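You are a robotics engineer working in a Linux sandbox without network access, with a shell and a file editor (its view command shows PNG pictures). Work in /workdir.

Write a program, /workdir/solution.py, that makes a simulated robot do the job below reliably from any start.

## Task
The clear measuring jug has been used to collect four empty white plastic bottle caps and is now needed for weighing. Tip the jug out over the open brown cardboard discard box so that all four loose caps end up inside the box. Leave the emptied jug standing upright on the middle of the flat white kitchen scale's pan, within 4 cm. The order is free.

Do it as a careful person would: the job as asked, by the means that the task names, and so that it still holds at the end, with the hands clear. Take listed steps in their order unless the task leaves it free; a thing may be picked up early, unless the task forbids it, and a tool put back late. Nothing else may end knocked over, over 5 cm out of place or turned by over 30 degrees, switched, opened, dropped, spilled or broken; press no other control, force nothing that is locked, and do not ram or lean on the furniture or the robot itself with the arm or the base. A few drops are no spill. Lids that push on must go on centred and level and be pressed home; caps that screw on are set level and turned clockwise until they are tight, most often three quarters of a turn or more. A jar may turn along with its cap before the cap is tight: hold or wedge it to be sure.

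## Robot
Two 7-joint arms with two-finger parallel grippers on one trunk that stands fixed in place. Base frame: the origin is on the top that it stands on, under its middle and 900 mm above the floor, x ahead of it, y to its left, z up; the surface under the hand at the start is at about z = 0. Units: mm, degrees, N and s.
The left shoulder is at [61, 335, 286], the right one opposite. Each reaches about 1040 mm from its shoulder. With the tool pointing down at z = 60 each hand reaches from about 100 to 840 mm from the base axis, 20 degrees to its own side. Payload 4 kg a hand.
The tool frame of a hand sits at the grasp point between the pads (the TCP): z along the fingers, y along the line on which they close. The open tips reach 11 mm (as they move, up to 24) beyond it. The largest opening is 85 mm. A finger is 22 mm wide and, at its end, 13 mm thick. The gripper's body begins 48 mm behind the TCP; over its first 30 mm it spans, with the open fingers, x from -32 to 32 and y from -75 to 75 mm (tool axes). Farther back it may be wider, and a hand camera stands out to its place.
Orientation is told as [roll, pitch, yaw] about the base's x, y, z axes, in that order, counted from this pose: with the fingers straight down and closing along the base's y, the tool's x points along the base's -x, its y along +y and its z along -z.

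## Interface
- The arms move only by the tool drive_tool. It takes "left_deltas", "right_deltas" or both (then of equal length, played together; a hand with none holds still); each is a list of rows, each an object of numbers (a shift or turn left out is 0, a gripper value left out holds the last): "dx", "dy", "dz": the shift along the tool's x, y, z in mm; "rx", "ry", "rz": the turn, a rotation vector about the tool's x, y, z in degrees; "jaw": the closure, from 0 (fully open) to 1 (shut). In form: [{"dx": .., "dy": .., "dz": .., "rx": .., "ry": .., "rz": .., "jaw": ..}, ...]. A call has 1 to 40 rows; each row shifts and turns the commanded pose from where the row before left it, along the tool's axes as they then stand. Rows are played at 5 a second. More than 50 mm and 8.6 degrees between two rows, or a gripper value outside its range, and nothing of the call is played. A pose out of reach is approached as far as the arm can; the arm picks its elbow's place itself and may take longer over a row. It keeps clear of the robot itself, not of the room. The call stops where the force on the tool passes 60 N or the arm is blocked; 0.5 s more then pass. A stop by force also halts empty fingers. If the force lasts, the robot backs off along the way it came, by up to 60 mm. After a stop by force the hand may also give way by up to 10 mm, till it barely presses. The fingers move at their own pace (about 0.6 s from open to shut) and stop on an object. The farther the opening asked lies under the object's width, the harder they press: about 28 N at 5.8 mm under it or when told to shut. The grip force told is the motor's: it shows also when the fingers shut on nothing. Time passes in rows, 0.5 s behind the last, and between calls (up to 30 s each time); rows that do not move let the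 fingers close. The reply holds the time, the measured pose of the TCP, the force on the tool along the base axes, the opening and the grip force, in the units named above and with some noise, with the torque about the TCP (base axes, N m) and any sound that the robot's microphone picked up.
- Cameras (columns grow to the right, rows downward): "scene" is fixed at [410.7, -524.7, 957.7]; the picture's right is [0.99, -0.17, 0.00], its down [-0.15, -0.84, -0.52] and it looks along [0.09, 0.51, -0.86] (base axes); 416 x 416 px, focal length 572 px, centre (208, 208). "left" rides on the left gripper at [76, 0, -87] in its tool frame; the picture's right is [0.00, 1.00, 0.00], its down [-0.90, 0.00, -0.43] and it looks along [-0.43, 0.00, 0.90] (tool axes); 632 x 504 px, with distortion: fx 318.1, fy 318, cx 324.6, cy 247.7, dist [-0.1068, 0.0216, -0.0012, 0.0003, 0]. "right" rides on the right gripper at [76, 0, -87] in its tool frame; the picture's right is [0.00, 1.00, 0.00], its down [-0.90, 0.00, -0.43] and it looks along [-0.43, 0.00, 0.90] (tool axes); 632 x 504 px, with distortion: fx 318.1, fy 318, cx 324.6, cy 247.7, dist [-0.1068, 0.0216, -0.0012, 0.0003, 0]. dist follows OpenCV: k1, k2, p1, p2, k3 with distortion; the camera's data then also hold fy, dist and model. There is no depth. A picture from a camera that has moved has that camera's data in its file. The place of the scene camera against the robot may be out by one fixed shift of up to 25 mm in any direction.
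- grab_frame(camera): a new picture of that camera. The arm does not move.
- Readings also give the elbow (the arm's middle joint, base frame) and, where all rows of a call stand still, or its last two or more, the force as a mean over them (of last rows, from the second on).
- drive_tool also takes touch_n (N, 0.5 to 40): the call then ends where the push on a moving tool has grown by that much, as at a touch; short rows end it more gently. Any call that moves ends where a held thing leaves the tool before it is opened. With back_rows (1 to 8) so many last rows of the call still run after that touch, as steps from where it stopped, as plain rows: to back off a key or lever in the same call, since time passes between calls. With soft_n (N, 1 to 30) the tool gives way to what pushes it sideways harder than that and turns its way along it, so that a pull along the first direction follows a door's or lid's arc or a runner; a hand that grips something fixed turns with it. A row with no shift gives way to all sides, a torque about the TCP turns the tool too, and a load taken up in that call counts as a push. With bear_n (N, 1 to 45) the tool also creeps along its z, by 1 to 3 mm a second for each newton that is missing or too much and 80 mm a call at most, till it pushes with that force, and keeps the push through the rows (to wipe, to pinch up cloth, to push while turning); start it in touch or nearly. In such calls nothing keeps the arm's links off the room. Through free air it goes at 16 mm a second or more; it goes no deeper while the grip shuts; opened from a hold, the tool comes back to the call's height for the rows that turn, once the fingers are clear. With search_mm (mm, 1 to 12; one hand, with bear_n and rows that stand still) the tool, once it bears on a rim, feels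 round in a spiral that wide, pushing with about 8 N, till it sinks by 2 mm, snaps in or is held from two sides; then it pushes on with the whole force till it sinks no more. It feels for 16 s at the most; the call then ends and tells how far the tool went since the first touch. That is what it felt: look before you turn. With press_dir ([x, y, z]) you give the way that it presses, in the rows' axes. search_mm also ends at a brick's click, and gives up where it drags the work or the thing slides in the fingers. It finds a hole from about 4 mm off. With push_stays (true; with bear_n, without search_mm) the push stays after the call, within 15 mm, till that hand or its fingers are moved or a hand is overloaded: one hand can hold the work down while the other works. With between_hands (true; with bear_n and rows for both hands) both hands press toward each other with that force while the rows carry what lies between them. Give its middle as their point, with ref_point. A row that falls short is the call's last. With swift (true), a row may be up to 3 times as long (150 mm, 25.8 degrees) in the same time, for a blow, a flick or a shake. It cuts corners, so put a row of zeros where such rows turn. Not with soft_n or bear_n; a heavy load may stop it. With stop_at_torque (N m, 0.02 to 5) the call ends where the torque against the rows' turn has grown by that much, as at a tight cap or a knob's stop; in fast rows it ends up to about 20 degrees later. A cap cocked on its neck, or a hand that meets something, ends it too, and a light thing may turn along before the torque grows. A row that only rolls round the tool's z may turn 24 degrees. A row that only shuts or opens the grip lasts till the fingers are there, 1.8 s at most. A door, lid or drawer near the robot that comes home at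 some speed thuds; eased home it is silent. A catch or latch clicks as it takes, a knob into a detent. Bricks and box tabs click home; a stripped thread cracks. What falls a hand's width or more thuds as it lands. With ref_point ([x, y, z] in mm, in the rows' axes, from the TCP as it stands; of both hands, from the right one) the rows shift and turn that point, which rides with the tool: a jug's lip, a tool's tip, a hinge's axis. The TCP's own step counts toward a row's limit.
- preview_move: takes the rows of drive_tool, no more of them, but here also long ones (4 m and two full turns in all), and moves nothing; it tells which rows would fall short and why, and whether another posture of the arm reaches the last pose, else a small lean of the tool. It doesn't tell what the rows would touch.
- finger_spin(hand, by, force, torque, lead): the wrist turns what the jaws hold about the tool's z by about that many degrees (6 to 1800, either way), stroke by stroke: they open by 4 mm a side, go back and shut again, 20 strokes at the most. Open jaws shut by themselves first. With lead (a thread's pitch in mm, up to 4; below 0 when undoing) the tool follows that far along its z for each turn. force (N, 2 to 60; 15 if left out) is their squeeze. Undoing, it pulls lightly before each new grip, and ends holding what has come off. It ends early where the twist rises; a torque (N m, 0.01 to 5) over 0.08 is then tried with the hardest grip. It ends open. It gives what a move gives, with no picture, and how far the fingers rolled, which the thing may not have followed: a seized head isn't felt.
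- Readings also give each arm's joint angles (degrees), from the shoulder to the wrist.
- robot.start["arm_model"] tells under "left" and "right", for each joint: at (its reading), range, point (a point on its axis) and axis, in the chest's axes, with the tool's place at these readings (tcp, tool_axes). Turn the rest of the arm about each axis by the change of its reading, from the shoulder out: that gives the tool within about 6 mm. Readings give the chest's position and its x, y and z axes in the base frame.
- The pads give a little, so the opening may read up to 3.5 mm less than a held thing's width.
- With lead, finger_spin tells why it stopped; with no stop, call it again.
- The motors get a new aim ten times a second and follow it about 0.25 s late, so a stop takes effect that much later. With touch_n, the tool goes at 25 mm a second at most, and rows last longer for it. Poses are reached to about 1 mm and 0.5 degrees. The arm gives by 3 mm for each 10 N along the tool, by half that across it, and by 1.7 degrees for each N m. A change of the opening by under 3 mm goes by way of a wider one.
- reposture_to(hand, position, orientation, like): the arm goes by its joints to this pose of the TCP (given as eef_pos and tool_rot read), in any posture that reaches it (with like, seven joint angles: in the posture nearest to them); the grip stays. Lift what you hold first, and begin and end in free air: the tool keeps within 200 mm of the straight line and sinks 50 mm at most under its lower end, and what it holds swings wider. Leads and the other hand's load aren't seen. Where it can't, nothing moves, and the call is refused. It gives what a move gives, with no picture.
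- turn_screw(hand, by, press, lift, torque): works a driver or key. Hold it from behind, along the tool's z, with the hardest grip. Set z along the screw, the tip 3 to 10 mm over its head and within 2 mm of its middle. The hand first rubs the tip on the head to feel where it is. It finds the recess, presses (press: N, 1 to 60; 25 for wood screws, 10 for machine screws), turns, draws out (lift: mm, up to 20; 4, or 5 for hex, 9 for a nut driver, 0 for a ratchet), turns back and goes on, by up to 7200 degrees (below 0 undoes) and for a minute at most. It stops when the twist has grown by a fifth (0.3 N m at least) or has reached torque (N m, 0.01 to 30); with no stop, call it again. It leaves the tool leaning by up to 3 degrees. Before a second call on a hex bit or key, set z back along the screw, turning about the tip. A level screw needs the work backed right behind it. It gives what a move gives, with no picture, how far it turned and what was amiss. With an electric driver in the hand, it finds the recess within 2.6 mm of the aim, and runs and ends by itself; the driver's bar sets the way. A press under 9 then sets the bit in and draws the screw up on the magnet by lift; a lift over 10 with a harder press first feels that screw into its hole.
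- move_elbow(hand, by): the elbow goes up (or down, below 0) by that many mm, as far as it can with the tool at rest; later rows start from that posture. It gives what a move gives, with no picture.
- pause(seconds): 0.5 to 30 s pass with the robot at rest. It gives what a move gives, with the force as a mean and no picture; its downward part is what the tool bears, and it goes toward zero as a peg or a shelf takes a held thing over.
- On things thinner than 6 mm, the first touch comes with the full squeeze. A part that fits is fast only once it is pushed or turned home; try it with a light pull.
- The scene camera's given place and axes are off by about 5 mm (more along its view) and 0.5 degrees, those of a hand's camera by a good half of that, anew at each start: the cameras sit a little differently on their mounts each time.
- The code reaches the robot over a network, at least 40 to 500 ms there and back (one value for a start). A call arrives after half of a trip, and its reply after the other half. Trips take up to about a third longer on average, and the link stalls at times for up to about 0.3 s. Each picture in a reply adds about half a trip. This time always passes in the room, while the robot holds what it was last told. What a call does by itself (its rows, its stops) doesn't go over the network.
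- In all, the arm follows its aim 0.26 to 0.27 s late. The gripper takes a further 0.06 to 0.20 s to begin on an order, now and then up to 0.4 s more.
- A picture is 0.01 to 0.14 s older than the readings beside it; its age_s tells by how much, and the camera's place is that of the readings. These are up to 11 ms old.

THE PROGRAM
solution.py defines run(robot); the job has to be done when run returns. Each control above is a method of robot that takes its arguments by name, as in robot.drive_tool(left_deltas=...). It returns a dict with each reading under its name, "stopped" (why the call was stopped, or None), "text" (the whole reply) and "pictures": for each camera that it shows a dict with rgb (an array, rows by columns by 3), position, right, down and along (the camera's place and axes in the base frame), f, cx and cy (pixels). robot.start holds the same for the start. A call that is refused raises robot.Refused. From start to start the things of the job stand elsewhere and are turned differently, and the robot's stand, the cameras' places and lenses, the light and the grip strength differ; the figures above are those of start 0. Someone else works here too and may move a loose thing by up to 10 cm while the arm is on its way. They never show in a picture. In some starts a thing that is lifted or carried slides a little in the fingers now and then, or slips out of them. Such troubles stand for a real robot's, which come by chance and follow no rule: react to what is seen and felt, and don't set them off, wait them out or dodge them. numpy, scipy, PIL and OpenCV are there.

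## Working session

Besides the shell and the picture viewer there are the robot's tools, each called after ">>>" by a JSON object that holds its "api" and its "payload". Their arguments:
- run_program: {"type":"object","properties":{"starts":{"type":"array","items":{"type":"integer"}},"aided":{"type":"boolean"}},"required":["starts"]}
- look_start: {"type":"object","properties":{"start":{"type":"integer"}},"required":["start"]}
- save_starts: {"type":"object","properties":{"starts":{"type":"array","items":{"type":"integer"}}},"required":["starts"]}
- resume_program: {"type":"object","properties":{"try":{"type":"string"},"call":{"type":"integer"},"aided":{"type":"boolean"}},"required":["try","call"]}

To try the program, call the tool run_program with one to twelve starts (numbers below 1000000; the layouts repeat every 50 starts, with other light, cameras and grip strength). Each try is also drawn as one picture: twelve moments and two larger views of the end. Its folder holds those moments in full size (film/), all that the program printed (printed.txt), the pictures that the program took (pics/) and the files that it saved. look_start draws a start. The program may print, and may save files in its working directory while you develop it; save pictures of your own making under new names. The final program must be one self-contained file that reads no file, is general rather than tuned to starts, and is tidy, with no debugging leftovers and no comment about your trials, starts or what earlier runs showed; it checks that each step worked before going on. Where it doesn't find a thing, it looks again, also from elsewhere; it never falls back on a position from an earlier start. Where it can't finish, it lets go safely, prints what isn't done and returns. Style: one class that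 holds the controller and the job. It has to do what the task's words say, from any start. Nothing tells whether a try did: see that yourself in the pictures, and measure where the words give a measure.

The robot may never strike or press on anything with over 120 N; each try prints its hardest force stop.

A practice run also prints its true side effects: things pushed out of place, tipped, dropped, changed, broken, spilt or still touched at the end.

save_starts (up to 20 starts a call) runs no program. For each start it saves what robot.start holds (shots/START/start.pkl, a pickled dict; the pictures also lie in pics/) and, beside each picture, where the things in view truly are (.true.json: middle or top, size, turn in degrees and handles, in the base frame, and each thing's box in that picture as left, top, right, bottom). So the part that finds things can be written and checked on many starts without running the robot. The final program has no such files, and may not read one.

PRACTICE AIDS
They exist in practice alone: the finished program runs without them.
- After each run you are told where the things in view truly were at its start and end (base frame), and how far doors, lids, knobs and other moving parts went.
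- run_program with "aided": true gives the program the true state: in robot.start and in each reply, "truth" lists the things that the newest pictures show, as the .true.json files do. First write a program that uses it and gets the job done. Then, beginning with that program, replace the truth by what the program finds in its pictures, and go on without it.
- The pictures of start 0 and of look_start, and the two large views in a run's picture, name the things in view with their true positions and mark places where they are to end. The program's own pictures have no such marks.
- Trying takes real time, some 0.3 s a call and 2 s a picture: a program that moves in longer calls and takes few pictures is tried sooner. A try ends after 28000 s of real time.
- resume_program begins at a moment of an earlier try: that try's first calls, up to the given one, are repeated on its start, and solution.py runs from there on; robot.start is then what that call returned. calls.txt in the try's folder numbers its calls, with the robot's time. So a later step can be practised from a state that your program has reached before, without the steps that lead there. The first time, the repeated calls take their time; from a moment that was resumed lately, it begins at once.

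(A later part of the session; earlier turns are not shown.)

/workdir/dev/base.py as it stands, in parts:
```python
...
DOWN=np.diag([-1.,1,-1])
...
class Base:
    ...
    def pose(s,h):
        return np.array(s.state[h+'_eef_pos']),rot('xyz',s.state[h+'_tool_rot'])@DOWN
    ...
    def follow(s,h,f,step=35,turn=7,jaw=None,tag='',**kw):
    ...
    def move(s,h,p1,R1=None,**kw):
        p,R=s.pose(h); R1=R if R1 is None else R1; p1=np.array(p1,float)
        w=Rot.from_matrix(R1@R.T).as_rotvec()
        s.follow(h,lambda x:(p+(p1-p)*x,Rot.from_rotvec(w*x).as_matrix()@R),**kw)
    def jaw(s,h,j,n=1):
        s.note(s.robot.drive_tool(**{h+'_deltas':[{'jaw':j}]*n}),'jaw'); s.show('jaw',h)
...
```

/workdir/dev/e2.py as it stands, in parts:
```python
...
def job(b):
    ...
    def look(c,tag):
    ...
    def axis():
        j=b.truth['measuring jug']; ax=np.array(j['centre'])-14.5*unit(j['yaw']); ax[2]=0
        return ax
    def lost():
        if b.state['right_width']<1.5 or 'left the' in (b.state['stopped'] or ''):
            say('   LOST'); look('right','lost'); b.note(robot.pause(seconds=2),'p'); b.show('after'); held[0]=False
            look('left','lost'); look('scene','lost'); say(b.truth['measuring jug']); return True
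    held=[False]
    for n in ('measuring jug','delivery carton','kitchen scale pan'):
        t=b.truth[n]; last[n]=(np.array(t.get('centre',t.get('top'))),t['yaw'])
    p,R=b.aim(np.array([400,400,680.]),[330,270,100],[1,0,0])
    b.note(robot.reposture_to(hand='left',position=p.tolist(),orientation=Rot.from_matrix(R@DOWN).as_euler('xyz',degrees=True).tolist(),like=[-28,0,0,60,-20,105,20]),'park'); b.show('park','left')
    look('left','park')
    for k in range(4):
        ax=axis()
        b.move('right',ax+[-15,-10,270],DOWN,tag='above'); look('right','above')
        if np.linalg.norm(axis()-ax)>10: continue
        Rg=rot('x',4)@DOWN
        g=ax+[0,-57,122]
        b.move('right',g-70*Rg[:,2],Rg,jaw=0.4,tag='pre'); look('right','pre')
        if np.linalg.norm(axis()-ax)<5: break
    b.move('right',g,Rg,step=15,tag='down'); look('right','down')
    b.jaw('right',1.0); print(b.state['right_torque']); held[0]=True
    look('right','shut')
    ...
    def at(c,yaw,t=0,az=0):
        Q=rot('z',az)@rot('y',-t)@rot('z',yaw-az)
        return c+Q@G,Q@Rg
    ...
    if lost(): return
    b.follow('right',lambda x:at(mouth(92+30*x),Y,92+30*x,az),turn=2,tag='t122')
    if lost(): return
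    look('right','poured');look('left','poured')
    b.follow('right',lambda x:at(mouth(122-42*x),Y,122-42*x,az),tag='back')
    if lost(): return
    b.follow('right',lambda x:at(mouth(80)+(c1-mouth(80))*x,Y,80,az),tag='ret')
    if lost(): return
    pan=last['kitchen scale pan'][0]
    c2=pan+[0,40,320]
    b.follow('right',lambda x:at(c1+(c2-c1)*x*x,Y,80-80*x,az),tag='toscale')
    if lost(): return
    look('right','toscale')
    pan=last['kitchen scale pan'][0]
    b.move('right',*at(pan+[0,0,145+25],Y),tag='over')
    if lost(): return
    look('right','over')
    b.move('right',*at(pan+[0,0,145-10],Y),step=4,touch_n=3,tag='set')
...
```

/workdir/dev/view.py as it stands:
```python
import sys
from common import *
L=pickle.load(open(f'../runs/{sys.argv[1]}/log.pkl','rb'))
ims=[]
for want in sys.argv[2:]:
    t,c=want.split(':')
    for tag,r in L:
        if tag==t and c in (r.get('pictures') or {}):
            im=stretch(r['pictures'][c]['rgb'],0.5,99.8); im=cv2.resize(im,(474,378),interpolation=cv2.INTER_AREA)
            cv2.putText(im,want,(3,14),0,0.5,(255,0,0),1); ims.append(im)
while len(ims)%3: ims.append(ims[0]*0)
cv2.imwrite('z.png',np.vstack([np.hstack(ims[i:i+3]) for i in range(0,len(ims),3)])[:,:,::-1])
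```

```bash
cd /workdir/dev; python - <<'EOF'
s=open('e2.py').read()
s=s.replace("""    for k in range(4):
        ax=axis()
""","""    def tour(pre):
        b.move('right',[420,-30,430],DOWN,tag='survey'); look('right',pre+'survey')
        ax=axis()
        for k,o in enumerate(([0,70,290],[-70,0,290],[0,-70,290],[0,0,340])):
            b.move('right',ax+o,DOWN,tag='h'); look('right',pre+'h%d'%k)
    look('right','first')
    tour('')
    for k in range(4):
        ax=axis()
""")
i=s.index("    pan=last['kitchen scale pan'][0]\n    c2")
s=s[:i]+"""    b.follow('right',lambda x:at(c1,Y,80-80*x,az),tag='right')
    if lost(): return
    look('right','righted'); look('left','righted')
    b.follow('right',lambda x:at(c1,Y*(1-x)),tag='unyaw')
    b.move('right',*at(np.r_[ax[:2],335],0),tag='home')
    b.move('right',*at(ax+[0,0,165],0),tag='home')
    b.move('right',*at(ax+[0,0,135],0),step=4,touch_n=3,tag='set')
    b.jaw('right',0.45); held[0]=False
    look('right','edown')
    p,R=b.pose('right')
    b.move('right',p-70*R[:,2],R,tag='away'); look('right','epre')
    b.move('right',p+[0,0,200],DOWN,jaw=0,tag='away')
    tour('e')
    look('left','eleft')
"""
open('e3.py','w').write(s)
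EOF
cat base.py e3.py > ../solution.py
```

```text
(no output)
```

>>> {"api": "run_program", "payload": {"starts": [24,25,26,28,31,32,33,34,35,36,37,38], "aided": true}}

```text
start 24: the program ran to its end; ended at 96 s after 62 calls; force stops 0; side effects: none; picture: runs/007_start24/film.png
truly, at the start (base frame, mm): measuring jug middle [485.0, -65.0, 73.0], turned 180.0 degrees; delivery carton middle [466.0, 178.0, 75.0], turned 81.0 degrees; kitchen scale pan top [498.0, -255.0, 18.0], turned -90.0 degrees; bottle cap middle [519.0, -45.0, 12.0], turned -89.0 degrees; bottle cap middle [519.0, -85.0, 12.0], turned -92.0 degrees; bottle cap middle [480.0, -46.0, 12.0], turned -92.0 degrees; bottle cap middle [480.0, -85.0, 12.0], turned -89.0 degrees; bottle cap middle [494.0, -403.0, 190.0], turned -93.0 degrees; bottle cap middle [495.0, 425.0, 196.0], turned -80.0 degrees; clear ticket flap middle [283.0, 45.0, -3.0], turned to -0.0 degrees (shut 0.0, open 105.0); bottle cap middle [574.0, 428.0, 196.0], turned -110.0 degrees; bottle cap middle [492.0, -502.0, 190.0], turned -92.0 degrees; price ticket middle [320.0, 27.0, -25.0], turned -90.0 degrees
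truly, at the end (base frame, mm): measuring jug middle [485.0, -67.0, 73.0], turned -178.0 degrees; delivery carton middle [466.0, 178.0, 75.0], turned 81.0 degrees; kitchen scale pan top [498.0, -255.0, 18.0], turned -90.0 degrees; bottle cap middle [419.0, 100.0, 14.0], turned -44.0 degrees; bottle cap middle [404.0, 163.0, 14.0], turned 116.0 degrees; bottle cap middle [516.0, 118.0, 14.0], turned -134.0 degrees; bottle cap middle [484.0, 174.0, 14.0], turned -157.0 degrees; green power key middle [395.0, 596.0, 320.0], slid to -0.0 (shut 0.0, open 4.0); bottle cap middle [494.0, -403.0, 190.0], turned -93.0 degrees; bottle cap middle [565.0, -397.0, 190.0], turned -90.0 degrees; kitchen scale middle [480.0, -255.0, 9.0], turned -90.0 degrees; bottle cap middle [638.0, -406.0, 190.0], turned -88.0 degrees; bottle cap middle [495.0, 425.0, 196.0], turned -80.0 degrees; kitchen scale tare button middle [394.0, -310.0, 19.0], slid to -0.0 (shut 0.0, open 2.0); price ticket middle [320.0, 27.0, -25.0], turned -90.0 degrees; clear ticket flap middle [283.0, 45.0, -3.0], turned to -0.0 degrees (shut 0.0, open 105.0)
truly, parts that move: clear ticket flap turns from 0 (shut) to 105 (open) degrees: -0 at the start, -0 to -0 on the way, -0 at the end; green power key slides from 0 (shut) to 4 (open) mm: -0 at the start, -0 to -0 on the way, -0 at the end; kitchen scale tare button slides from 0 (shut) to 2 (open) mm: -0 at the start, -0 to -0 on the way, -0 at the end
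   MOVED edown measuring jug (array([415., -39., 263.]), -3.0) [485. -67.  73.] -178.0

start 25: the program ran to its end; ended at 77 s after 62 calls; force stops 0; side effects: none; picture: runs/007_start25/film.png
truly, at the start (base frame, mm): measuring jug middle [435.0, 35.0, 73.0], turned 180.0 degrees; delivery carton middle [443.0, 288.0, 75.0], turned 155.0 degrees; kitchen scale pan top [448.0, -155.0, 18.0], turned -90.0 degrees; bottle cap middle [469.0, 55.0, 12.0], turned -89.0 degrees; bottle cap middle [469.0, 15.0, 12.0], turned -92.0 degrees; bottle cap middle [430.0, 55.0, 12.0], turned -92.0 degrees; bottle cap middle [430.0, 15.0, 12.0], turned -89.0 degrees; bottle cap middle [444.0, -303.0, 190.0], turned -93.0 degrees; bottle cap middle [515.0, -297.0, 190.0], turned -90.0 degrees; bottle cap middle [588.0, -306.0, 190.0], turned -88.0 degrees; bottle cap middle [442.0, -402.0, 190.0], turned -92.0 degrees; green tea bottle middle [444.0, -303.0, 97.0], turned -93.0 degrees; bottle cap middle [515.0, -404.0, 190.0], turned -89.0 degrees; kitchen scale tare button middle [344.0, -210.0, 19.0], slid to -0.0 (shut 0.0, open 2.0); kitchen scale middle [430.0, -155.0, 9.0], turned -90.0 degrees; green tea bottle middle [515.0, -297.0, 97.0], turned -90.0 degrees
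truly, at the end (base frame, mm): measuring jug middle [436.0, 34.0, 73.0], turned -179.0 degrees; delivery carton middle [443.0, 288.0, 75.0], turned 155.0 degrees; kitchen scale pan top [448.0, -155.0, 18.0], turned -90.0 degrees; bottle cap middle [437.0, 243.0, 25.0], turned 156.0 degrees; bottle cap middle [428.0, 225.0, 25.0], turned -111.0 degrees; bottle cap middle [455.0, 323.0, 14.0], turned -61.0 degrees; bottle cap middle [471.0, 217.0, 14.0], turned -118.0 degrees; bottle cap middle [444.0, -303.0, 190.0], turned -93.0 degrees; bottle cap middle [515.0, -297.0, 190.0], turned -90.0 degrees; kitchen scale middle [430.0, -155.0, 9.0], turned -90.0 degrees; bottle cap middle [588.0, -306.0, 190.0], turned -88.0 degrees; green power key middle [345.0, 696.0, 320.0], slid to -0.0 (shut 0.0, open 4.0); bottle cap middle [445.0, 525.0, 196.0], turned -80.0 degrees; price ticket middle [270.0, 127.0, -25.0], turned -90.0 degrees; kitchen scale tare button middle [344.0, -210.0, 19.0], slid to -0.0 (shut 0.0, open 2.0); clear ticket flap middle [233.0, 145.0, -3.0], turned to -0.0 degrees (shut 0.0, open 105.0)
truly, parts that move: kitchen scale tare button slides from 0 (shut) to 2 (open) mm: -0 at the start, -0 to -0 on the way, -0 at the end; green power key slides from 0 (shut) to 4 (open) mm: -0 at the start, -0 to -0 on the way, -0 at the end; clear ticket flap turns from 0 (shut) to 105 (open) degrees: -0 at the start, -0 to -0 on the way, -0 at the end
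   MOVED edown measuring jug (array([417., -38., 262.]), -3.0) [436.  34.  73.] -179.0

start 26: the program ran to its end; ended at 97 s after 62 calls; force stops 0; side effects: none; picture: runs/007_start26/film.png
truly, at the start (base frame, mm): measuring jug middle [485.0, -19.0, 73.0], turned -178.0 degrees; delivery carton middle [437.0, 224.0, 75.0], turned -160.0 degrees; kitchen scale pan top [448.0, -205.0, 18.0], turned -90.0 degrees; bottle cap middle [519.0, 2.0, 12.0], turned -87.0 degrees; bottle cap middle [520.0, -37.0, 12.0], turned -90.0 degrees; bottle cap middle [480.0, 1.0, 12.0], turned -90.0 degrees; bottle cap middle [481.0, -38.0, 12.0], turned -87.0 degrees; bottle cap middle [444.0, -353.0, 190.0], turned -93.0 degrees; bottle cap middle [515.0, -347.0, 190.0], turned -90.0 degrees; bottle cap middle [588.0, -356.0, 190.0], turned -88.0 degrees; bottle cap middle [445.0, 475.0, 196.0], turned -80.0 degrees; kitchen scale middle [430.0, -205.0, 9.0], turned -90.0 degrees; green tea bottle middle [444.0, -353.0, 97.0], turned -93.0 degrees; kitchen scale tare button middle [344.0, -260.0, 19.0], slid to -0.0 (shut 0.0, open 2.0); bottle cap middle [442.0, -452.0, 190.0], turned -92.0 degrees; green tea bottle middle [515.0, -347.0, 97.0], turned -90.0 degrees
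truly, at the end (base frame, mm): measuring jug middle [482.0, -23.0, 73.0], turned -162.0 degrees; delivery carton middle [437.0, 224.0, 75.0], turned -160.0 degrees; kitchen scale pan top [448.0, -205.0, 18.0], turned -90.0 degrees; bottle cap middle [400.0, 165.0, 14.0], turned -23.0 degrees; bottle cap middle [450.0, 190.0, 31.0], turned -46.0 degrees; bottle cap middle [455.0, 262.0, 14.0], turned -143.0 degrees; bottle cap middle [446.0, 185.0, 14.0], turned -142.0 degrees; bottle cap middle [515.0, -347.0, 190.0], turned -90.0 degrees; bottle cap middle [444.0, -353.0, 190.0], turned -93.0 degrees; green power key middle [345.0, 646.0, 320.0], slid to -0.0 (shut 0.0, open 4.0); bottle cap middle [588.0, -356.0, 190.0], turned -88.0 degrees; kitchen scale middle [430.0, -205.0, 9.0], turned -90.0 degrees; bottle cap middle [445.0, 475.0, 196.0], turned -80.0 degrees; green tea bottle middle [515.0, -347.0, 97.0], turned -90.0 degrees; bottle cap middle [524.0, 478.0, 196.0], turned -110.0 degrees; green tea bottle middle [444.0, -353.0, 97.0], turned -93.0 degrees
truly, parts that move: kitchen scale tare button slides from 0 (shut) to 2 (open) mm: -0 at the start, -0 to -0 on the way, -0 at the end; green power key slides from 0 (shut) to 4 (open) mm: -0 at the start, -0 to -0 on the way, -0 at the end; clear ticket flap turns from 0 (shut) to 105 (open) degrees: -0 at the start, -0 to -0 on the way, -0 at the end
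   MOVED edown measuring jug (array([412., -35., 259.]), 6.0) [482. -23.  73.] -162.0

start 28: the program ran to its end; ended at 83 s after 62 calls; force stops 0; side effects: none; picture: runs/007_start28/film.png
truly, at the start (base frame, mm): measuring jug middle [432.0, 23.0, 73.0], turned 15.0 degrees; delivery carton middle [463.0, 293.0, 75.0], turned 89.0 degrees; kitchen scale pan top [398.0, -155.0, 18.0], turned -90.0 degrees; bottle cap middle [404.0, -5.0, 12.0], turned 106.0 degrees; bottle cap middle [394.0, 33.0, 12.0], turned 103.0 degrees; bottle cap middle [442.0, 5.0, 12.0], turned 103.0 degrees; bottle cap middle [432.0, 43.0, 12.0], turned 106.0 degrees; bottle cap middle [465.0, -297.0, 190.0], turned -90.0 degrees; bottle cap middle [394.0, -303.0, 190.0], turned -93.0 degrees; bottle cap middle [538.0, -306.0, 190.0], turned -88.0 degrees; green tea bottle middle [465.0, -297.0, 97.0], turned -90.0 degrees; bottle cap middle [465.0, -404.0, 190.0], turned -89.0 degrees; bottle cap middle [392.0, -402.0, 190.0], turned -92.0 degrees; green tea bottle middle [394.0, -303.0, 97.0], turned -93.0 degrees; bottle cap middle [539.0, -405.0, 190.0], turned -91.0 degrees; green tea bottle middle [538.0, -306.0, 97.0], turned -88.0 degrees
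truly, at the end (base frame, mm): measuring jug middle [428.0, 23.0, 73.0], turned 15.0 degrees; delivery carton middle [463.0, 293.0, 75.0], turned 89.0 degrees; kitchen scale pan top [398.0, -155.0, 18.0], turned -90.0 degrees; bottle cap middle [509.0, 214.0, 14.0], turned 164.0 degrees; bottle cap middle [442.0, 191.0, 14.0], turned -78.0 degrees; bottle cap middle [403.0, 296.0, 14.0], turned 140.0 degrees; bottle cap middle [479.0, 237.0, 22.0], turned -67.0 degrees; bottle cap middle [465.0, -297.0, 190.0], turned -90.0 degrees; bottle cap middle [394.0, -303.0, 190.0], turned -93.0 degrees; kitchen scale middle [380.0, -155.0, 9.0], turned -90.0 degrees; bottle cap middle [538.0, -306.0, 190.0], turned -88.0 degrees; bottle cap middle [395.0, 525.0, 196.0], turned -80.0 degrees; green tea bottle middle [465.0, -297.0, 97.0], turned -90.0 degrees; kitchen scale tare button middle [294.0, -210.0, 19.0], slid to -0.0 (shut 0.0, open 2.0); green tea bottle middle [394.0, -303.0, 97.0], turned -93.0 degrees; bottle cap middle [474.0, 528.0, 196.0], turned -110.0 degrees
truly, parts that move: clear ticket flap turns from 0 (shut) to 105 (open) degrees: -0 at the start, -0 to -0 on the way, -0 at the end; kitchen scale tare button slides from 0 (shut) to 2 (open) mm: -0 at the start, -0 to -0 on the way, -0 at the end; green power key slides from 0 (shut) to 4 (open) mm: -0 at the start, -0 to -0 on the way, -0 at the end
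   MOVED edown measuring jug (array([385., -38., 263.]), -173.0) [428.  23.  73.] 15.0

start 31: the program ran to its end; ended at 81 s after 62 calls; force stops 0; side effects: none; picture: runs/007_start31/film.png
truly, at the start (base frame, mm): measuring jug middle [482.0, 49.0, 73.0], turned -164.0 degrees; delivery carton middle [489.0, 306.0, 75.0], turned -80.0 degrees; kitchen scale pan top [448.0, -155.0, 18.0], turned -90.0 degrees; bottle cap middle [509.0, 77.0, 12.0], turned -72.0 degrees; bottle cap middle [520.0, 40.0, 12.0], turned -75.0 degrees; bottle cap middle [472.0, 66.0, 12.0], turned -75.0 degrees; bottle cap middle [483.0, 29.0, 12.0], turned -73.0 degrees; bottle cap middle [444.0, -303.0, 190.0], turned -93.0 degrees; bottle cap middle [515.0, -297.0, 190.0], turned -90.0 degrees; bottle cap middle [588.0, -306.0, 190.0], turned -88.0 degrees; bottle cap middle [442.0, -402.0, 190.0], turned -92.0 degrees; green tea bottle middle [444.0, -303.0, 97.0], turned -93.0 degrees; kitchen scale tare button middle [344.0, -210.0, 19.0], slid to -0.0 (shut 0.0, open 2.0); kitchen scale middle [430.0, -155.0, 9.0], turned -90.0 degrees; bottle cap middle [515.0, -404.0, 190.0], turned -89.0 degrees; green tea bottle middle [515.0, -297.0, 97.0], turned -90.0 degrees
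truly, at the end (base frame, mm): measuring jug middle [484.0, 49.0, 73.0], turned -169.0 degrees; delivery carton middle [489.0, 306.0, 75.0], turned -80.0 degrees; kitchen scale pan top [448.0, -155.0, 18.0], turned -90.0 degrees; bottle cap middle [449.0, 297.0, 25.0], turned -106.0 degrees; bottle cap middle [479.0, 300.0, 14.0], turned 132.0 degrees; bottle cap middle [457.0, 208.0, 14.0], turned -151.0 degrees; bottle cap middle [564.0, 231.0, 14.0], turned 140.0 degrees; bottle cap middle [515.0, -297.0, 190.0], turned -90.0 degrees; bottle cap middle [444.0, -303.0, 190.0], turned -93.0 degrees; kitchen scale middle [430.0, -155.0, 9.0], turned -90.0 degrees; bottle cap middle [588.0, -306.0, 190.0], turned -88.0 degrees; green power key middle [345.0, 696.0, 320.0], slid to -0.0 (shut 0.0, open 4.0); bottle cap middle [445.0, 525.0, 196.0], turned -80.0 degrees; green tea bottle middle [515.0, -297.0, 97.0], turned -90.0 degrees; price ticket middle [270.0, 127.0, -25.0], turned -90.0 degrees; bottle cap middle [524.0, 528.0, 196.0], turned -110.0 degrees
truly, parts that move: kitchen scale tare button slides from 0 (shut) to 2 (open) mm: -0 at the start, -0 to -0 on the way, -0 at the end; green power key slides from 0 (shut) to 4 (open) mm: -0 at the start, -0 to -0 on the way, -0 at the end; clear ticket flap turns from 0 (shut) to 105 (open) degrees: -0 at the start, -0 to -0 on the way, -0 at the end
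   MOVED edown measuring jug (array([413., -36., 255.]), 6.0) [484.  49.  73.] -169.0

start 32: the program ran to its end; ended at 85 s after 62 calls; force stops 0; side effects: none; picture: runs/007_start32/film.png
truly, at the start (base frame, mm): measuring jug middle [609.0, 27.0, 73.0], turned 1.0 degrees; delivery carton middle [508.0, 257.0, 75.0], turned -85.0 degrees; kitchen scale pan top [498.0, -155.0, 18.0], turned -90.0 degrees; bottle cap middle [575.0, 7.0, 12.0], turned 92.0 degrees; bottle cap middle [574.0, 46.0, 12.0], turned 89.0 degrees; bottle cap middle [614.0, 8.0, 12.0], turned 89.0 degrees; bottle cap middle [613.0, 47.0, 12.0], turned 92.0 degrees; bottle cap middle [494.0, -303.0, 190.0], turned -93.0 degrees; bottle cap middle [565.0, -297.0, 190.0], turned -90.0 degrees; bottle cap middle [492.0, -402.0, 190.0], turned -92.0 degrees; kitchen scale tare button middle [394.0, -210.0, 19.0], slid to -0.0 (shut 0.0, open 2.0); green tea bottle middle [494.0, -303.0, 97.0], turned -93.0 degrees; bottle cap middle [638.0, -306.0, 190.0], turned -88.0 degrees; kitchen scale middle [480.0, -155.0, 9.0], turned -90.0 degrees; bottle cap middle [565.0, -404.0, 190.0], turned -89.0 degrees; green tea bottle middle [565.0, -297.0, 97.0], turned -90.0 degrees
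truly, at the end (base frame, mm): measuring jug middle [612.0, 31.0, 73.0], turned 11.0 degrees; delivery carton middle [508.0, 257.0, 75.0], turned -85.0 degrees; kitchen scale pan top [498.0, -155.0, 18.0], turned -90.0 degrees; bottle cap middle [508.0, 157.0, 25.0], turned 96.0 degrees; bottle cap middle [448.0, 182.0, 25.0], turned 85.0 degrees; bottle cap middle [475.0, 158.0, 14.0], turned 15.0 degrees; bottle cap middle [493.0, 196.0, 14.0], turned 175.0 degrees; bottle cap middle [565.0, -297.0, 190.0], turned -90.0 degrees; bottle cap middle [638.0, -306.0, 190.0], turned -88.0 degrees; bottle cap middle [494.0, -303.0, 190.0], turned -93.0 degrees; kitchen scale middle [480.0, -155.0, 9.0], turned -90.0 degrees; green tea bottle middle [565.0, -297.0, 97.0], turned -90.0 degrees; green tea bottle middle [638.0, -306.0, 97.0], turned -88.0 degrees; green tea bottle middle [494.0, -303.0, 97.0], turned -93.0 degrees; bottle cap middle [495.0, 525.0, 196.0], turned -80.0 degrees; kitchen scale tare button middle [394.0, -210.0, 19.0], slid to -0.0 (shut 0.0, open 2.0)
truly, parts that move: kitchen scale tare button slides from 0 (shut) to 2 (open) mm: -0 at the start, -0 to -0 on the way, -0 at the end; clear ticket flap turns from 0 (shut) to 105 (open) degrees: -0 at the start, -0 to -0 on the way, -0 at the end; green power key slides from 0 (shut) to 4 (open) mm: -0 at the start, -0 to -0 on the way, -0 at the end
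   MOVED edown measuring jug (array([388., -38., 258.]), -179.0) [612.  31.  73.] 11.0

start 33: the program ran to its end; ended at 77 s after 62 calls; force stops 0; side effects: none; picture: runs/007_start33/film.png
truly, at the start (base frame, mm): measuring jug middle [418.0, -54.0, 73.0], turned 171.0 degrees; delivery carton middle [506.0, 167.0, 75.0], turned 173.0 degrees; kitchen scale pan top [498.0, -255.0, 18.0], turned -90.0 degrees; bottle cap middle [454.0, -40.0, 12.0], turned -98.0 degrees; bottle cap middle [448.0, -78.0, 12.0], turned -101.0 degrees; bottle cap middle [416.0, -34.0, 12.0], turned -101.0 degrees; bottle cap middle [410.0, -72.0, 12.0], turned -98.0 degrees; bottle cap middle [494.0, -403.0, 190.0], turned -93.0 degrees; bottle cap middle [495.0, 425.0, 196.0], turned -80.0 degrees; clear ticket flap middle [283.0, 45.0, -3.0], turned to -0.0 degrees (shut 0.0, open 105.0); bottle cap middle [574.0, 428.0, 196.0], turned -110.0 degrees; price ticket middle [320.0, 27.0, -25.0], turned -90.0 degrees; bottle cap middle [492.0, -502.0, 190.0], turned -92.0 degrees; kitchen scale tare button middle [394.0, -310.0, 19.0], slid to -0.0 (shut 0.0, open 2.0); bottle cap middle [490.0, 512.0, 196.0], turned -95.0 degrees
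truly, at the end (base frame, mm): measuring jug middle [418.0, -53.0, 73.0], turned 170.0 degrees; delivery carton middle [506.0, 167.0, 75.0], turned 173.0 degrees; kitchen scale pan top [498.0, -255.0, 18.0], turned -90.0 degrees; bottle cap middle [610.0, 214.0, 25.0], turned -8.0 degrees; bottle cap middle [506.0, 102.0, 14.0], turned -173.0 degrees; bottle cap middle [506.0, 101.0, 34.0], turned -11.0 degrees; bottle cap middle [466.0, 108.0, 14.0], turned -75.0 degrees; green power key middle [395.0, 596.0, 320.0], slid to -0.0 (shut 0.0, open 4.0); bottle cap middle [494.0, -403.0, 190.0], turned -93.0 degrees; kitchen scale middle [480.0, -255.0, 9.0], turned -90.0 degrees; clear ticket flap middle [283.0, 45.0, -3.0], turned to -0.0 degrees (shut 0.0, open 105.0); price ticket middle [320.0, 27.0, -25.0], turned -90.0 degrees; bottle cap middle [565.0, -397.0, 190.0], turned -90.0 degrees; bottle cap middle [495.0, 425.0, 196.0], turned -80.0 degrees; kitchen scale tare button middle [394.0, -310.0, 19.0], slid to -0.0 (shut 0.0, open 2.0); bottle cap middle [490.0, 512.0, 196.0], turned -95.0 degrees
truly, parts that move: clear ticket flap turns from 0 (shut) to 105 (open) degrees: -0 at the start, -0 to -0 on the way, -0 at the end; kitchen scale tare button slides from 0 (shut) to 2 (open) mm: -0 at the start, -0 to -0 on the way, -0 at the end; green power key slides from 0 (shut) to 4 (open) mm: -0 at the start, -0 to -0 on the way, -0 at the end
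   MOVED edown measuring jug (array([412., -42., 263.]), -15.0) [418. -53.  73.] 170.0

start 34: the program ran to its end; ended at 89 s after 62 calls; force stops 0; side effects: none; picture: runs/007_start34/film.png
truly, at the start (base frame, mm): measuring jug middle [392.0, -1.0, 73.0], turned 169.0 degrees; delivery carton middle [427.0, 241.0, 75.0], turned -86.0 degrees; kitchen scale pan top [398.0, -205.0, 18.0], turned -90.0 degrees; bottle cap middle [429.0, 12.0, 12.0], turned -99.0 degrees; bottle cap middle [422.0, -27.0, 12.0], turned -102.0 degrees; bottle cap middle [390.0, 19.0, 12.0], turned -102.0 degrees; bottle cap middle [383.0, -20.0, 12.0], turned -100.0 degrees; bottle cap middle [394.0, -353.0, 190.0], turned -93.0 degrees; bottle cap middle [465.0, -347.0, 190.0], turned -90.0 degrees; bottle cap middle [395.0, 475.0, 196.0], turned -80.0 degrees; bottle cap middle [538.0, -356.0, 190.0], turned -88.0 degrees; bottle cap middle [474.0, 478.0, 196.0], turned -110.0 degrees; bottle cap middle [392.0, -452.0, 190.0], turned -92.0 degrees; green tea bottle middle [394.0, -353.0, 97.0], turned -93.0 degrees; kitchen scale middle [380.0, -205.0, 9.0], turned -90.0 degrees; green tea bottle middle [465.0, -347.0, 97.0], turned -90.0 degrees
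truly, at the end (base frame, mm): measuring jug middle [392.0, -3.0, 73.0], turned 170.0 degrees; delivery carton middle [427.0, 241.0, 75.0], turned -86.0 degrees; kitchen scale pan top [398.0, -205.0, 18.0], turned -90.0 degrees; bottle cap middle [405.0, 154.0, 27.0], turned -29.0 degrees; bottle cap middle [376.0, 144.0, 25.0], turned -166.0 degrees; bottle cap middle [417.0, 244.0, 14.0], turned -170.0 degrees; bottle cap middle [490.0, 144.0, 25.0], turned 155.0 degrees; bottle cap middle [465.0, -347.0, 190.0], turned -90.0 degrees; bottle cap middle [394.0, -353.0, 190.0], turned -93.0 degrees; green power key middle [295.0, 646.0, 320.0], slid to -0.0 (shut 0.0, open 4.0); kitchen scale middle [380.0, -205.0, 9.0], turned -90.0 degrees; bottle cap middle [395.0, 475.0, 196.0], turned -80.0 degrees; bottle cap middle [538.0, -356.0, 190.0], turned -88.0 degrees; bottle cap middle [474.0, 478.0, 196.0], turned -110.0 degrees; price ticket middle [220.0, 77.0, -25.0], turned -90.0 degrees; bottle cap middle [390.0, 562.0, 196.0], turned -95.0 degrees
truly, parts that move: green power key slides from 0 (shut) to 4 (open) mm: -0 at the start, -0 to -0 on the way, -0 at the end; clear ticket flap turns from 0 (shut) to 105 (open) degrees: -0 at the start, -0 to -0 on the way, -0 at the end; kitchen scale tare button slides from 0 (shut) to 2 (open) mm: -0 at the start, -0 to -0 on the way, -0 at the end
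   MOVED edown measuring jug (array([415., -44., 260.]), -16.0) [392.  -3.  73.] 170.0

start 35: the program ran to its end; ended at 89 s after 62 calls; force stops 0; side effects: none; picture: runs/007_start35/film.png
truly, at the start (base frame, mm): measuring jug middle [558.0, -3.0, 73.0], turned -175.0 degrees; delivery carton middle [521.0, 202.0, 75.0], turned -7.0 degrees; kitchen scale pan top [498.0, -205.0, 18.0], turned -90.0 degrees; bottle cap middle [591.0, 19.0, 12.0], turned -84.0 degrees; bottle cap middle [594.0, -20.0, 12.0], turned -87.0 degrees; bottle cap middle [552.0, 16.0, 12.0], turned -87.0 degrees; bottle cap middle [555.0, -23.0, 12.0], turned -84.0 degrees; bottle cap middle [494.0, -353.0, 190.0], turned -93.0 degrees; bottle cap middle [565.0, -347.0, 190.0], turned -90.0 degrees; bottle cap middle [492.0, -452.0, 190.0], turned -92.0 degrees; kitchen scale tare button middle [394.0, -260.0, 19.0], slid to -0.0 (shut 0.0, open 2.0); green tea bottle middle [494.0, -353.0, 97.0], turned -93.0 degrees; bottle cap middle [638.0, -356.0, 190.0], turned -88.0 degrees; kitchen scale middle [480.0, -205.0, 9.0], turned -90.0 degrees; bottle cap middle [495.0, 475.0, 196.0], turned -80.0 degrees; bottle cap middle [565.0, -454.0, 190.0], turned -89.0 degrees
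truly, at the end (base frame, mm): measuring jug middle [564.0, -3.0, 73.0], turned -170.0 degrees; delivery carton middle [521.0, 202.0, 75.0], turned -7.0 degrees; kitchen scale pan top [498.0, -205.0, 18.0], turned -90.0 degrees; bottle cap middle [481.0, 219.0, 25.0], turned -66.0 degrees; bottle cap middle [487.0, 155.0, 14.0], turned -134.0 degrees; bottle cap middle [593.0, 136.0, 14.0], turned 84.0 degrees; bottle cap middle [536.0, 142.0, 14.0], turned 76.0 degrees; green power key middle [395.0, 646.0, 320.0], slid to -0.0 (shut 0.0, open 4.0); bottle cap middle [565.0, -347.0, 190.0], turned -90.0 degrees; bottle cap middle [638.0, -356.0, 190.0], turned -88.0 degrees; bottle cap middle [494.0, -353.0, 190.0], turned -93.0 degrees; kitchen scale middle [480.0, -205.0, 9.0], turned -90.0 degrees; bottle cap middle [495.0, 475.0, 196.0], turned -80.0 degrees; green tea bottle middle [565.0, -347.0, 97.0], turned -90.0 degrees; bottle cap middle [490.0, 562.0, 196.0], turned -95.0 degrees; green tea bottle middle [638.0, -356.0, 97.0], turned -88.0 degrees
truly, parts that move: kitchen scale tare button slides from 0 (shut) to 2 (open) mm: -0 at the start, -0 to -0 on the way, -0 at the end; green power key slides from 0 (shut) to 4 (open) mm: -0 at the start, -0 to -0 on the way, -0 at the end; clear ticket flap turns from 0 (shut) to 105 (open) degrees: -0 at the start, -0 to -0 on the way, -0 at the end
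   MOVED edown measuring jug (array([414., -37., 257.]), 6.0) [564.  -3.  73.] -170.0

start 36: the program ran to its end; ended at 80 s after 62 calls; force stops 0; side effects: none; picture: runs/007_start36/film.png
truly, at the start (base frame, mm): measuring jug middle [491.0, 5.0, 73.0], turned -2.0 degrees; delivery carton middle [463.0, 258.0, 75.0], turned -96.0 degrees; kitchen scale pan top [498.0, -205.0, 18.0], turned -90.0 degrees; bottle cap middle [456.0, -13.0, 12.0], turned 89.0 degrees; bottle cap middle [457.0, 26.0, 12.0], turned 86.0 degrees; bottle cap middle [495.0, -14.0, 12.0], turned 86.0 degrees; bottle cap middle [496.0, 25.0, 12.0], turned 89.0 degrees; bottle cap middle [494.0, -353.0, 190.0], turned -93.0 degrees; bottle cap middle [565.0, -347.0, 190.0], turned -90.0 degrees; kitchen scale tare button middle [394.0, -260.0, 19.0], slid to -0.0 (shut 0.0, open 2.0); kitchen scale middle [480.0, -205.0, 9.0], turned -90.0 degrees; bottle cap middle [495.0, 475.0, 196.0], turned -80.0 degrees; green tea bottle middle [494.0, -353.0, 97.0], turned -93.0 degrees; bottle cap middle [638.0, -356.0, 190.0], turned -88.0 degrees; bottle cap middle [492.0, -452.0, 190.0], turned -92.0 degrees; price ticket middle [320.0, -188.0, -25.0], turned -90.0 degrees
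truly, at the end (base frame, mm): measuring jug middle [491.0, 3.0, 73.0], turned -2.0 degrees; delivery carton middle [463.0, 258.0, 75.0], turned -96.0 degrees; kitchen scale pan top [498.0, -205.0, 18.0], turned -90.0 degrees; bottle cap middle [462.0, 178.0, 14.0], turned 131.0 degrees; bottle cap middle [418.0, 207.0, 14.0], turned 65.0 degrees; bottle cap middle [489.0, 209.0, 14.0], turned 68.0 degrees; bottle cap middle [488.0, 209.0, 33.0], turned 5.0 degrees; green power key middle [395.0, 646.0, 320.0], slid to -0.0 (shut 0.0, open 4.0); bottle cap middle [494.0, -353.0, 190.0], turned -93.0 degrees; kitchen scale middle [480.0, -205.0, 9.0], turned -90.0 degrees; bottle cap middle [565.0, -347.0, 190.0], turned -90.0 degrees; price ticket middle [320.0, 77.0, -25.0], turned -90.0 degrees; clear ticket flap middle [283.0, 95.0, -3.0], turned to -0.0 degrees (shut 0.0, open 105.0); bottle cap middle [495.0, 475.0, 196.0], turned -80.0 degrees; bottle cap middle [638.0, -356.0, 190.0], turned -88.0 degrees; kitchen scale tare button middle [394.0, -260.0, 19.0], slid to -0.0 (shut 0.0, open 2.0)
truly, parts that move: kitchen scale tare button slides from 0 (shut) to 2 (open) mm: -0 at the start, -0 to -0 on the way, -0 at the end; green power key slides from 0 (shut) to 4 (open) mm: -0 at the start, -0 to -0 on the way, -0 at the end; clear ticket flap turns from 0 (shut) to 105 (open) degrees: -0 at the start, -0 to -0 on the way, -0 at the end
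   MOVED edown measuring jug (array([384., -36., 260.]), 173.0) [491.   3.  73.] -2.0

start 37: the program ran to its end; ended at 104 s after 62 calls; force stops 0; side effects: none; picture: runs/007_start37/film.png
truly, at the start (base frame, mm): measuring jug middle [516.0, -46.0, 73.0], turned -156.0 degrees; delivery carton middle [475.0, 211.0, 75.0], turned -95.0 degrees; kitchen scale pan top [448.0, -255.0, 18.0], turned -90.0 degrees; bottle cap middle [539.0, -14.0, 12.0], turned -65.0 degrees; bottle cap middle [555.0, -50.0, 12.0], turned -68.0 degrees; bottle cap middle [503.0, -30.0, 12.0], turned -68.0 degrees; bottle cap middle [519.0, -66.0, 12.0], turned -65.0 degrees; bottle cap middle [444.0, -403.0, 190.0], turned -93.0 degrees; bottle cap middle [445.0, 425.0, 196.0], turned -80.0 degrees; bottle cap middle [515.0, -397.0, 190.0], turned -90.0 degrees; bottle cap middle [524.0, 428.0, 196.0], turned -110.0 degrees; kitchen scale middle [430.0, -255.0, 9.0], turned -90.0 degrees; bottle cap middle [588.0, -406.0, 190.0], turned -88.0 degrees; kitchen scale tare button middle [344.0, -310.0, 19.0], slid to -0.0 (shut 0.0, open 2.0); green tea bottle middle [444.0, -403.0, 97.0], turned -93.0 degrees; clear ticket flap middle [233.0, 45.0, -3.0], turned to -0.0 degrees (shut 0.0, open 105.0)
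truly, at the end (base frame, mm): measuring jug middle [526.0, -47.0, 73.0], turned -148.0 degrees; delivery carton middle [475.0, 211.0, 75.0], turned -95.0 degrees; kitchen scale pan top [448.0, -255.0, 18.0], turned -90.0 degrees; bottle cap middle [440.0, 122.0, 25.0], turned 53.0 degrees; bottle cap middle [412.0, 150.0, 14.0], turned 175.0 degrees; bottle cap middle [471.0, 165.0, 25.0], turned 137.0 degrees; bottle cap middle [491.0, 168.0, 14.0], turned -173.0 degrees; green power key middle [345.0, 596.0, 320.0], slid to -0.0 (shut 0.0, open 4.0); bottle cap middle [515.0, -397.0, 190.0], turned -90.0 degrees; bottle cap middle [445.0, 425.0, 196.0], turned -80.0 degrees; bottle cap middle [588.0, -406.0, 190.0], turned -88.0 degrees; bottle cap middle [444.0, -403.0, 190.0], turned -93.0 degrees; bottle cap middle [440.0, 512.0, 196.0], turned -95.0 degrees; kitchen scale middle [430.0, -255.0, 9.0], turned -90.0 degrees; bottle cap middle [524.0, 428.0, 196.0], turned -110.0 degrees; bottle cap middle [520.0, 515.0, 196.0], turned -75.0 degrees
truly, parts that move: kitchen scale tare button slides from 0 (shut) to 2 (open) mm: -0 at the start, -0 to -0 on the way, -0 at the end; clear ticket flap turns from 0 (shut) to 105 (open) degrees: -0 at the start, -0 to -0 on the way, -0 at the end; green power key slides from 0 (shut) to 4 (open) mm: -0 at the start, -0 to -0 on the way, -0 at the end
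   MOVED edown measuring jug (array([411., -33., 260.]), 28.0) [526. -47.  73.] -148.0

start 38: the program ran to its end; ended at 101 s after 62 calls; force stops 0; side effects: none; picture: runs/007_start38/film.png
truly, at the start (base frame, mm): measuring jug middle [435.0, -15.0, 73.0], turned 180.0 degrees; delivery carton middle [417.0, 181.0, 75.0], turned -174.0 degrees; kitchen scale pan top [448.0, -205.0, 18.0], turned -90.0 degrees; bottle cap middle [469.0, 5.0, 12.0], turned -89.0 degrees; bottle cap middle [469.0, -35.0, 12.0], turned -92.0 degrees; bottle cap middle [430.0, 4.0, 12.0], turned -92.0 degrees; bottle cap middle [430.0, -35.0, 12.0], turned -89.0 degrees; bottle cap middle [444.0, -353.0, 190.0], turned -93.0 degrees; bottle cap middle [515.0, -347.0, 190.0], turned -90.0 degrees; bottle cap middle [588.0, -356.0, 190.0], turned -88.0 degrees; bottle cap middle [445.0, 475.0, 196.0], turned -80.0 degrees; bottle cap middle [442.0, -452.0, 190.0], turned -92.0 degrees; green tea bottle middle [444.0, -353.0, 97.0], turned -93.0 degrees; kitchen scale middle [430.0, -205.0, 9.0], turned -90.0 degrees; kitchen scale tare button middle [344.0, -260.0, 19.0], slid to -0.0 (shut 0.0, open 2.0); bottle cap middle [515.0, -454.0, 190.0], turned -89.0 degrees
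truly, at the end (base frame, mm): measuring jug middle [436.0, -17.0, 73.0], turned -179.0 degrees; delivery carton middle [417.0, 181.0, 75.0], turned -174.0 degrees; kitchen scale pan top [448.0, -205.0, 18.0], turned -90.0 degrees; bottle cap middle [426.0, 114.0, 27.0], turned -70.0 degrees; bottle cap middle [317.0, 205.0, 14.0], turned 97.0 degrees; bottle cap middle [358.0, 115.0, 14.0], turned 69.0 degrees; bottle cap middle [487.0, 168.0, 14.0], turned 160.0 degrees; bottle cap middle [444.0, -353.0, 190.0], turned -93.0 degrees; bottle cap middle [515.0, -347.0, 190.0], turned -90.0 degrees; green power key middle [345.0, 646.0, 320.0], slid to -0.0 (shut 0.0, open 4.0); kitchen scale middle [430.0, -205.0, 9.0], turned -90.0 degrees; bottle cap middle [588.0, -356.0, 190.0], turned -88.0 degrees; bottle cap middle [445.0, 475.0, 196.0], turned -80.0 degrees; kitchen scale tare button middle [344.0, -260.0, 19.0], slid to -0.0 (shut 0.0, open 2.0); price ticket middle [270.0, 77.0, -25.0], turned -90.0 degrees; clear ticket flap middle [233.0, 95.0, -3.0], turned to -0.0 degrees (shut 0.0, open 105.0)
truly, parts that move: kitchen scale tare button slides from 0 (shut) to 2 (open) mm: -0 at the start, -0 to -0 on the way, -0 at the end; green power key slides from 0 (shut) to 4 (open) mm: -0 at the start, -0 to -0 on the way, -0 at the end; clear ticket flap turns from 0 (shut) to 105 (open) degrees: -0 at the start, -0 to -0 on the way, -0 at the end
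   MOVED edown measuring jug (array([414., -38., 264.]), -4.0) [436. -17.  73.] -179.0
```

```bash
cd /workdir/dev
for s in 26 31 37; do echo $s; grep -E "INHAND|^set|^jaw" ../runs/007_start$s/trace.txt | cut -c1-100; done
```

```text
26
jaw t 28.4 [498, -74, 124] Fz 0.0 w 5.0 36.7 q [26, 36, -3, 92, -2, 50, 153] el [285, -226, 628]
   INHAND shut [14.  51.5 54.2] 0 -176.0 
   INHAND lift [15.1 51.2 55.1] 0 -176.0 
   INHAND up [13.8 50.6 56.5] 3 -173.0 
   INHAND yaw [11.4 50.3 56.7] 6 4.0 
   INHAND yaw [11.4 50.3 56.7] 6 4.0 
   INHAND t75 [11.  50.2 57.2] 74 3.0 
   INHAND t75 [11.  51.2 57.5] 74 3.0 
   INHAND go [10.8 50.1 56.7] 74 3.0 
   INHAND poured [10.3 50.8 57.1] 121 -5.0 
   INHAND poured [10.3 50.8 57.1] 121 -5.0 
   INHAND righted [11.8 49.1 55.9] 4 6.0 
   INHAND righted [11.8 49.1 55.9] 4 6.0 
set t 78.2 [499, -76, 130] Fz 0.1 w 3.2 34.1 q [28, 36, 1, 91, -5, 52, 156] el [278, -221, 629] stop
jaw t 79.7 [499, -76, 130] Fz -0.2 w 46.8 0.1 q [28, 36, 1, 91, -5, 52, 155] el [280, -220, 626]
31
jaw t 22.6 [497, -4, 122] Fz 0.2 w 4.6 23.0 q [33, 41, -3, 83, -1, 54, 145] el [293, -188, 608]
   INHAND shut [13.6 49.3 52. ] 0 -166.0 
   INHAND lift [14.4 49.  52.4] 0 -165.0 
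   INHAND up [13.  49.2 59.7] 2 -166.0 
   INHAND yaw [12.4 49.  59.6] 2 9.0 
   INHAND yaw [12.4 49.  59.6] 2 9.0 
   INHAND t75 [13.1 49.6 58.3] 74 0.0 
   INHAND t75 [13.1 49.2 59.3] 74 0.0 
   INHAND go [12.7 49.3 58.3] 75 0.0 
   INHAND poured [12.5 49.7 59.1] 121 -11.0 
   INHAND poured [12.5 49.7 59.1] 121 -11.0 
   INHAND righted [13.  49.3 60.9] 1 6.0 
   INHAND righted [13.  49.3 60.9] 1 6.0 
set t 67.5 [496, -4, 130] Fz -1.0 w 3.3 21.8 q [33, 40, -3, 83, -1, 55, 145] el [287, -190, 608] sto
jaw t 69.2 [497, -4, 130] Fz -0.2 w 47.2 0.0 q [33, 40, -3, 83, -1, 55, 145] el [290, -187, 608]
37
jaw t 30.7 [530, -98, 122] Fz 0.5 w 5.1 36.5 q [11, 41, -23, 87, 14, 53, 144] el [330, -285, 605]
   INHAND shut [13.5 46.2 51.9] 0 -157.0 
   INHAND lift [13.3 46.6 52.9] 0 -157.0 
   INHAND up [13.3 47.2 52.5] 0 -157.0 
   INHAND yaw [13.3 46.4 52.1] 0 18.0 
   INHAND yaw [13.3 46.4 52.1] 0 18.0 
   INHAND t75 [12.9 46.7 54.6] 75 4.0 
   INHAND t75 [12.9 46.7 54.6] 75 4.0 
   INHAND go [12.8 45.1 54.3] 75 3.0 
   INHAND poured [11.1 45.9 54.3] 121 -19.0 
   INHAND poured [11.1 45.9 54.3] 121 -19.0 
   INHAND righted [ 9.1 45.2 56.6] 5 28.0 
   INHAND righted [ 9.1 45.3 54.6] 5 28.0 
set t 82.9 [528, -98, 127] Fz -1.8 w 3.6 34.7 q [7, 41, -28, 87, 18, 55, 140] el [334, -301, 605] st
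jaw t 84.5 [529, -98, 127] Fz 1.0 w 47.3 0.1 q [7, 41, -28, 87, 18, 55, 141] el [334, -303, 604]
```

```bash
cd /workdir/dev; python view.py 007_start26 survey:right h0:right h1:right righted:right edown:right epre:right esurvey:right eh1:right eh3:right
```

```text
(no output)
```

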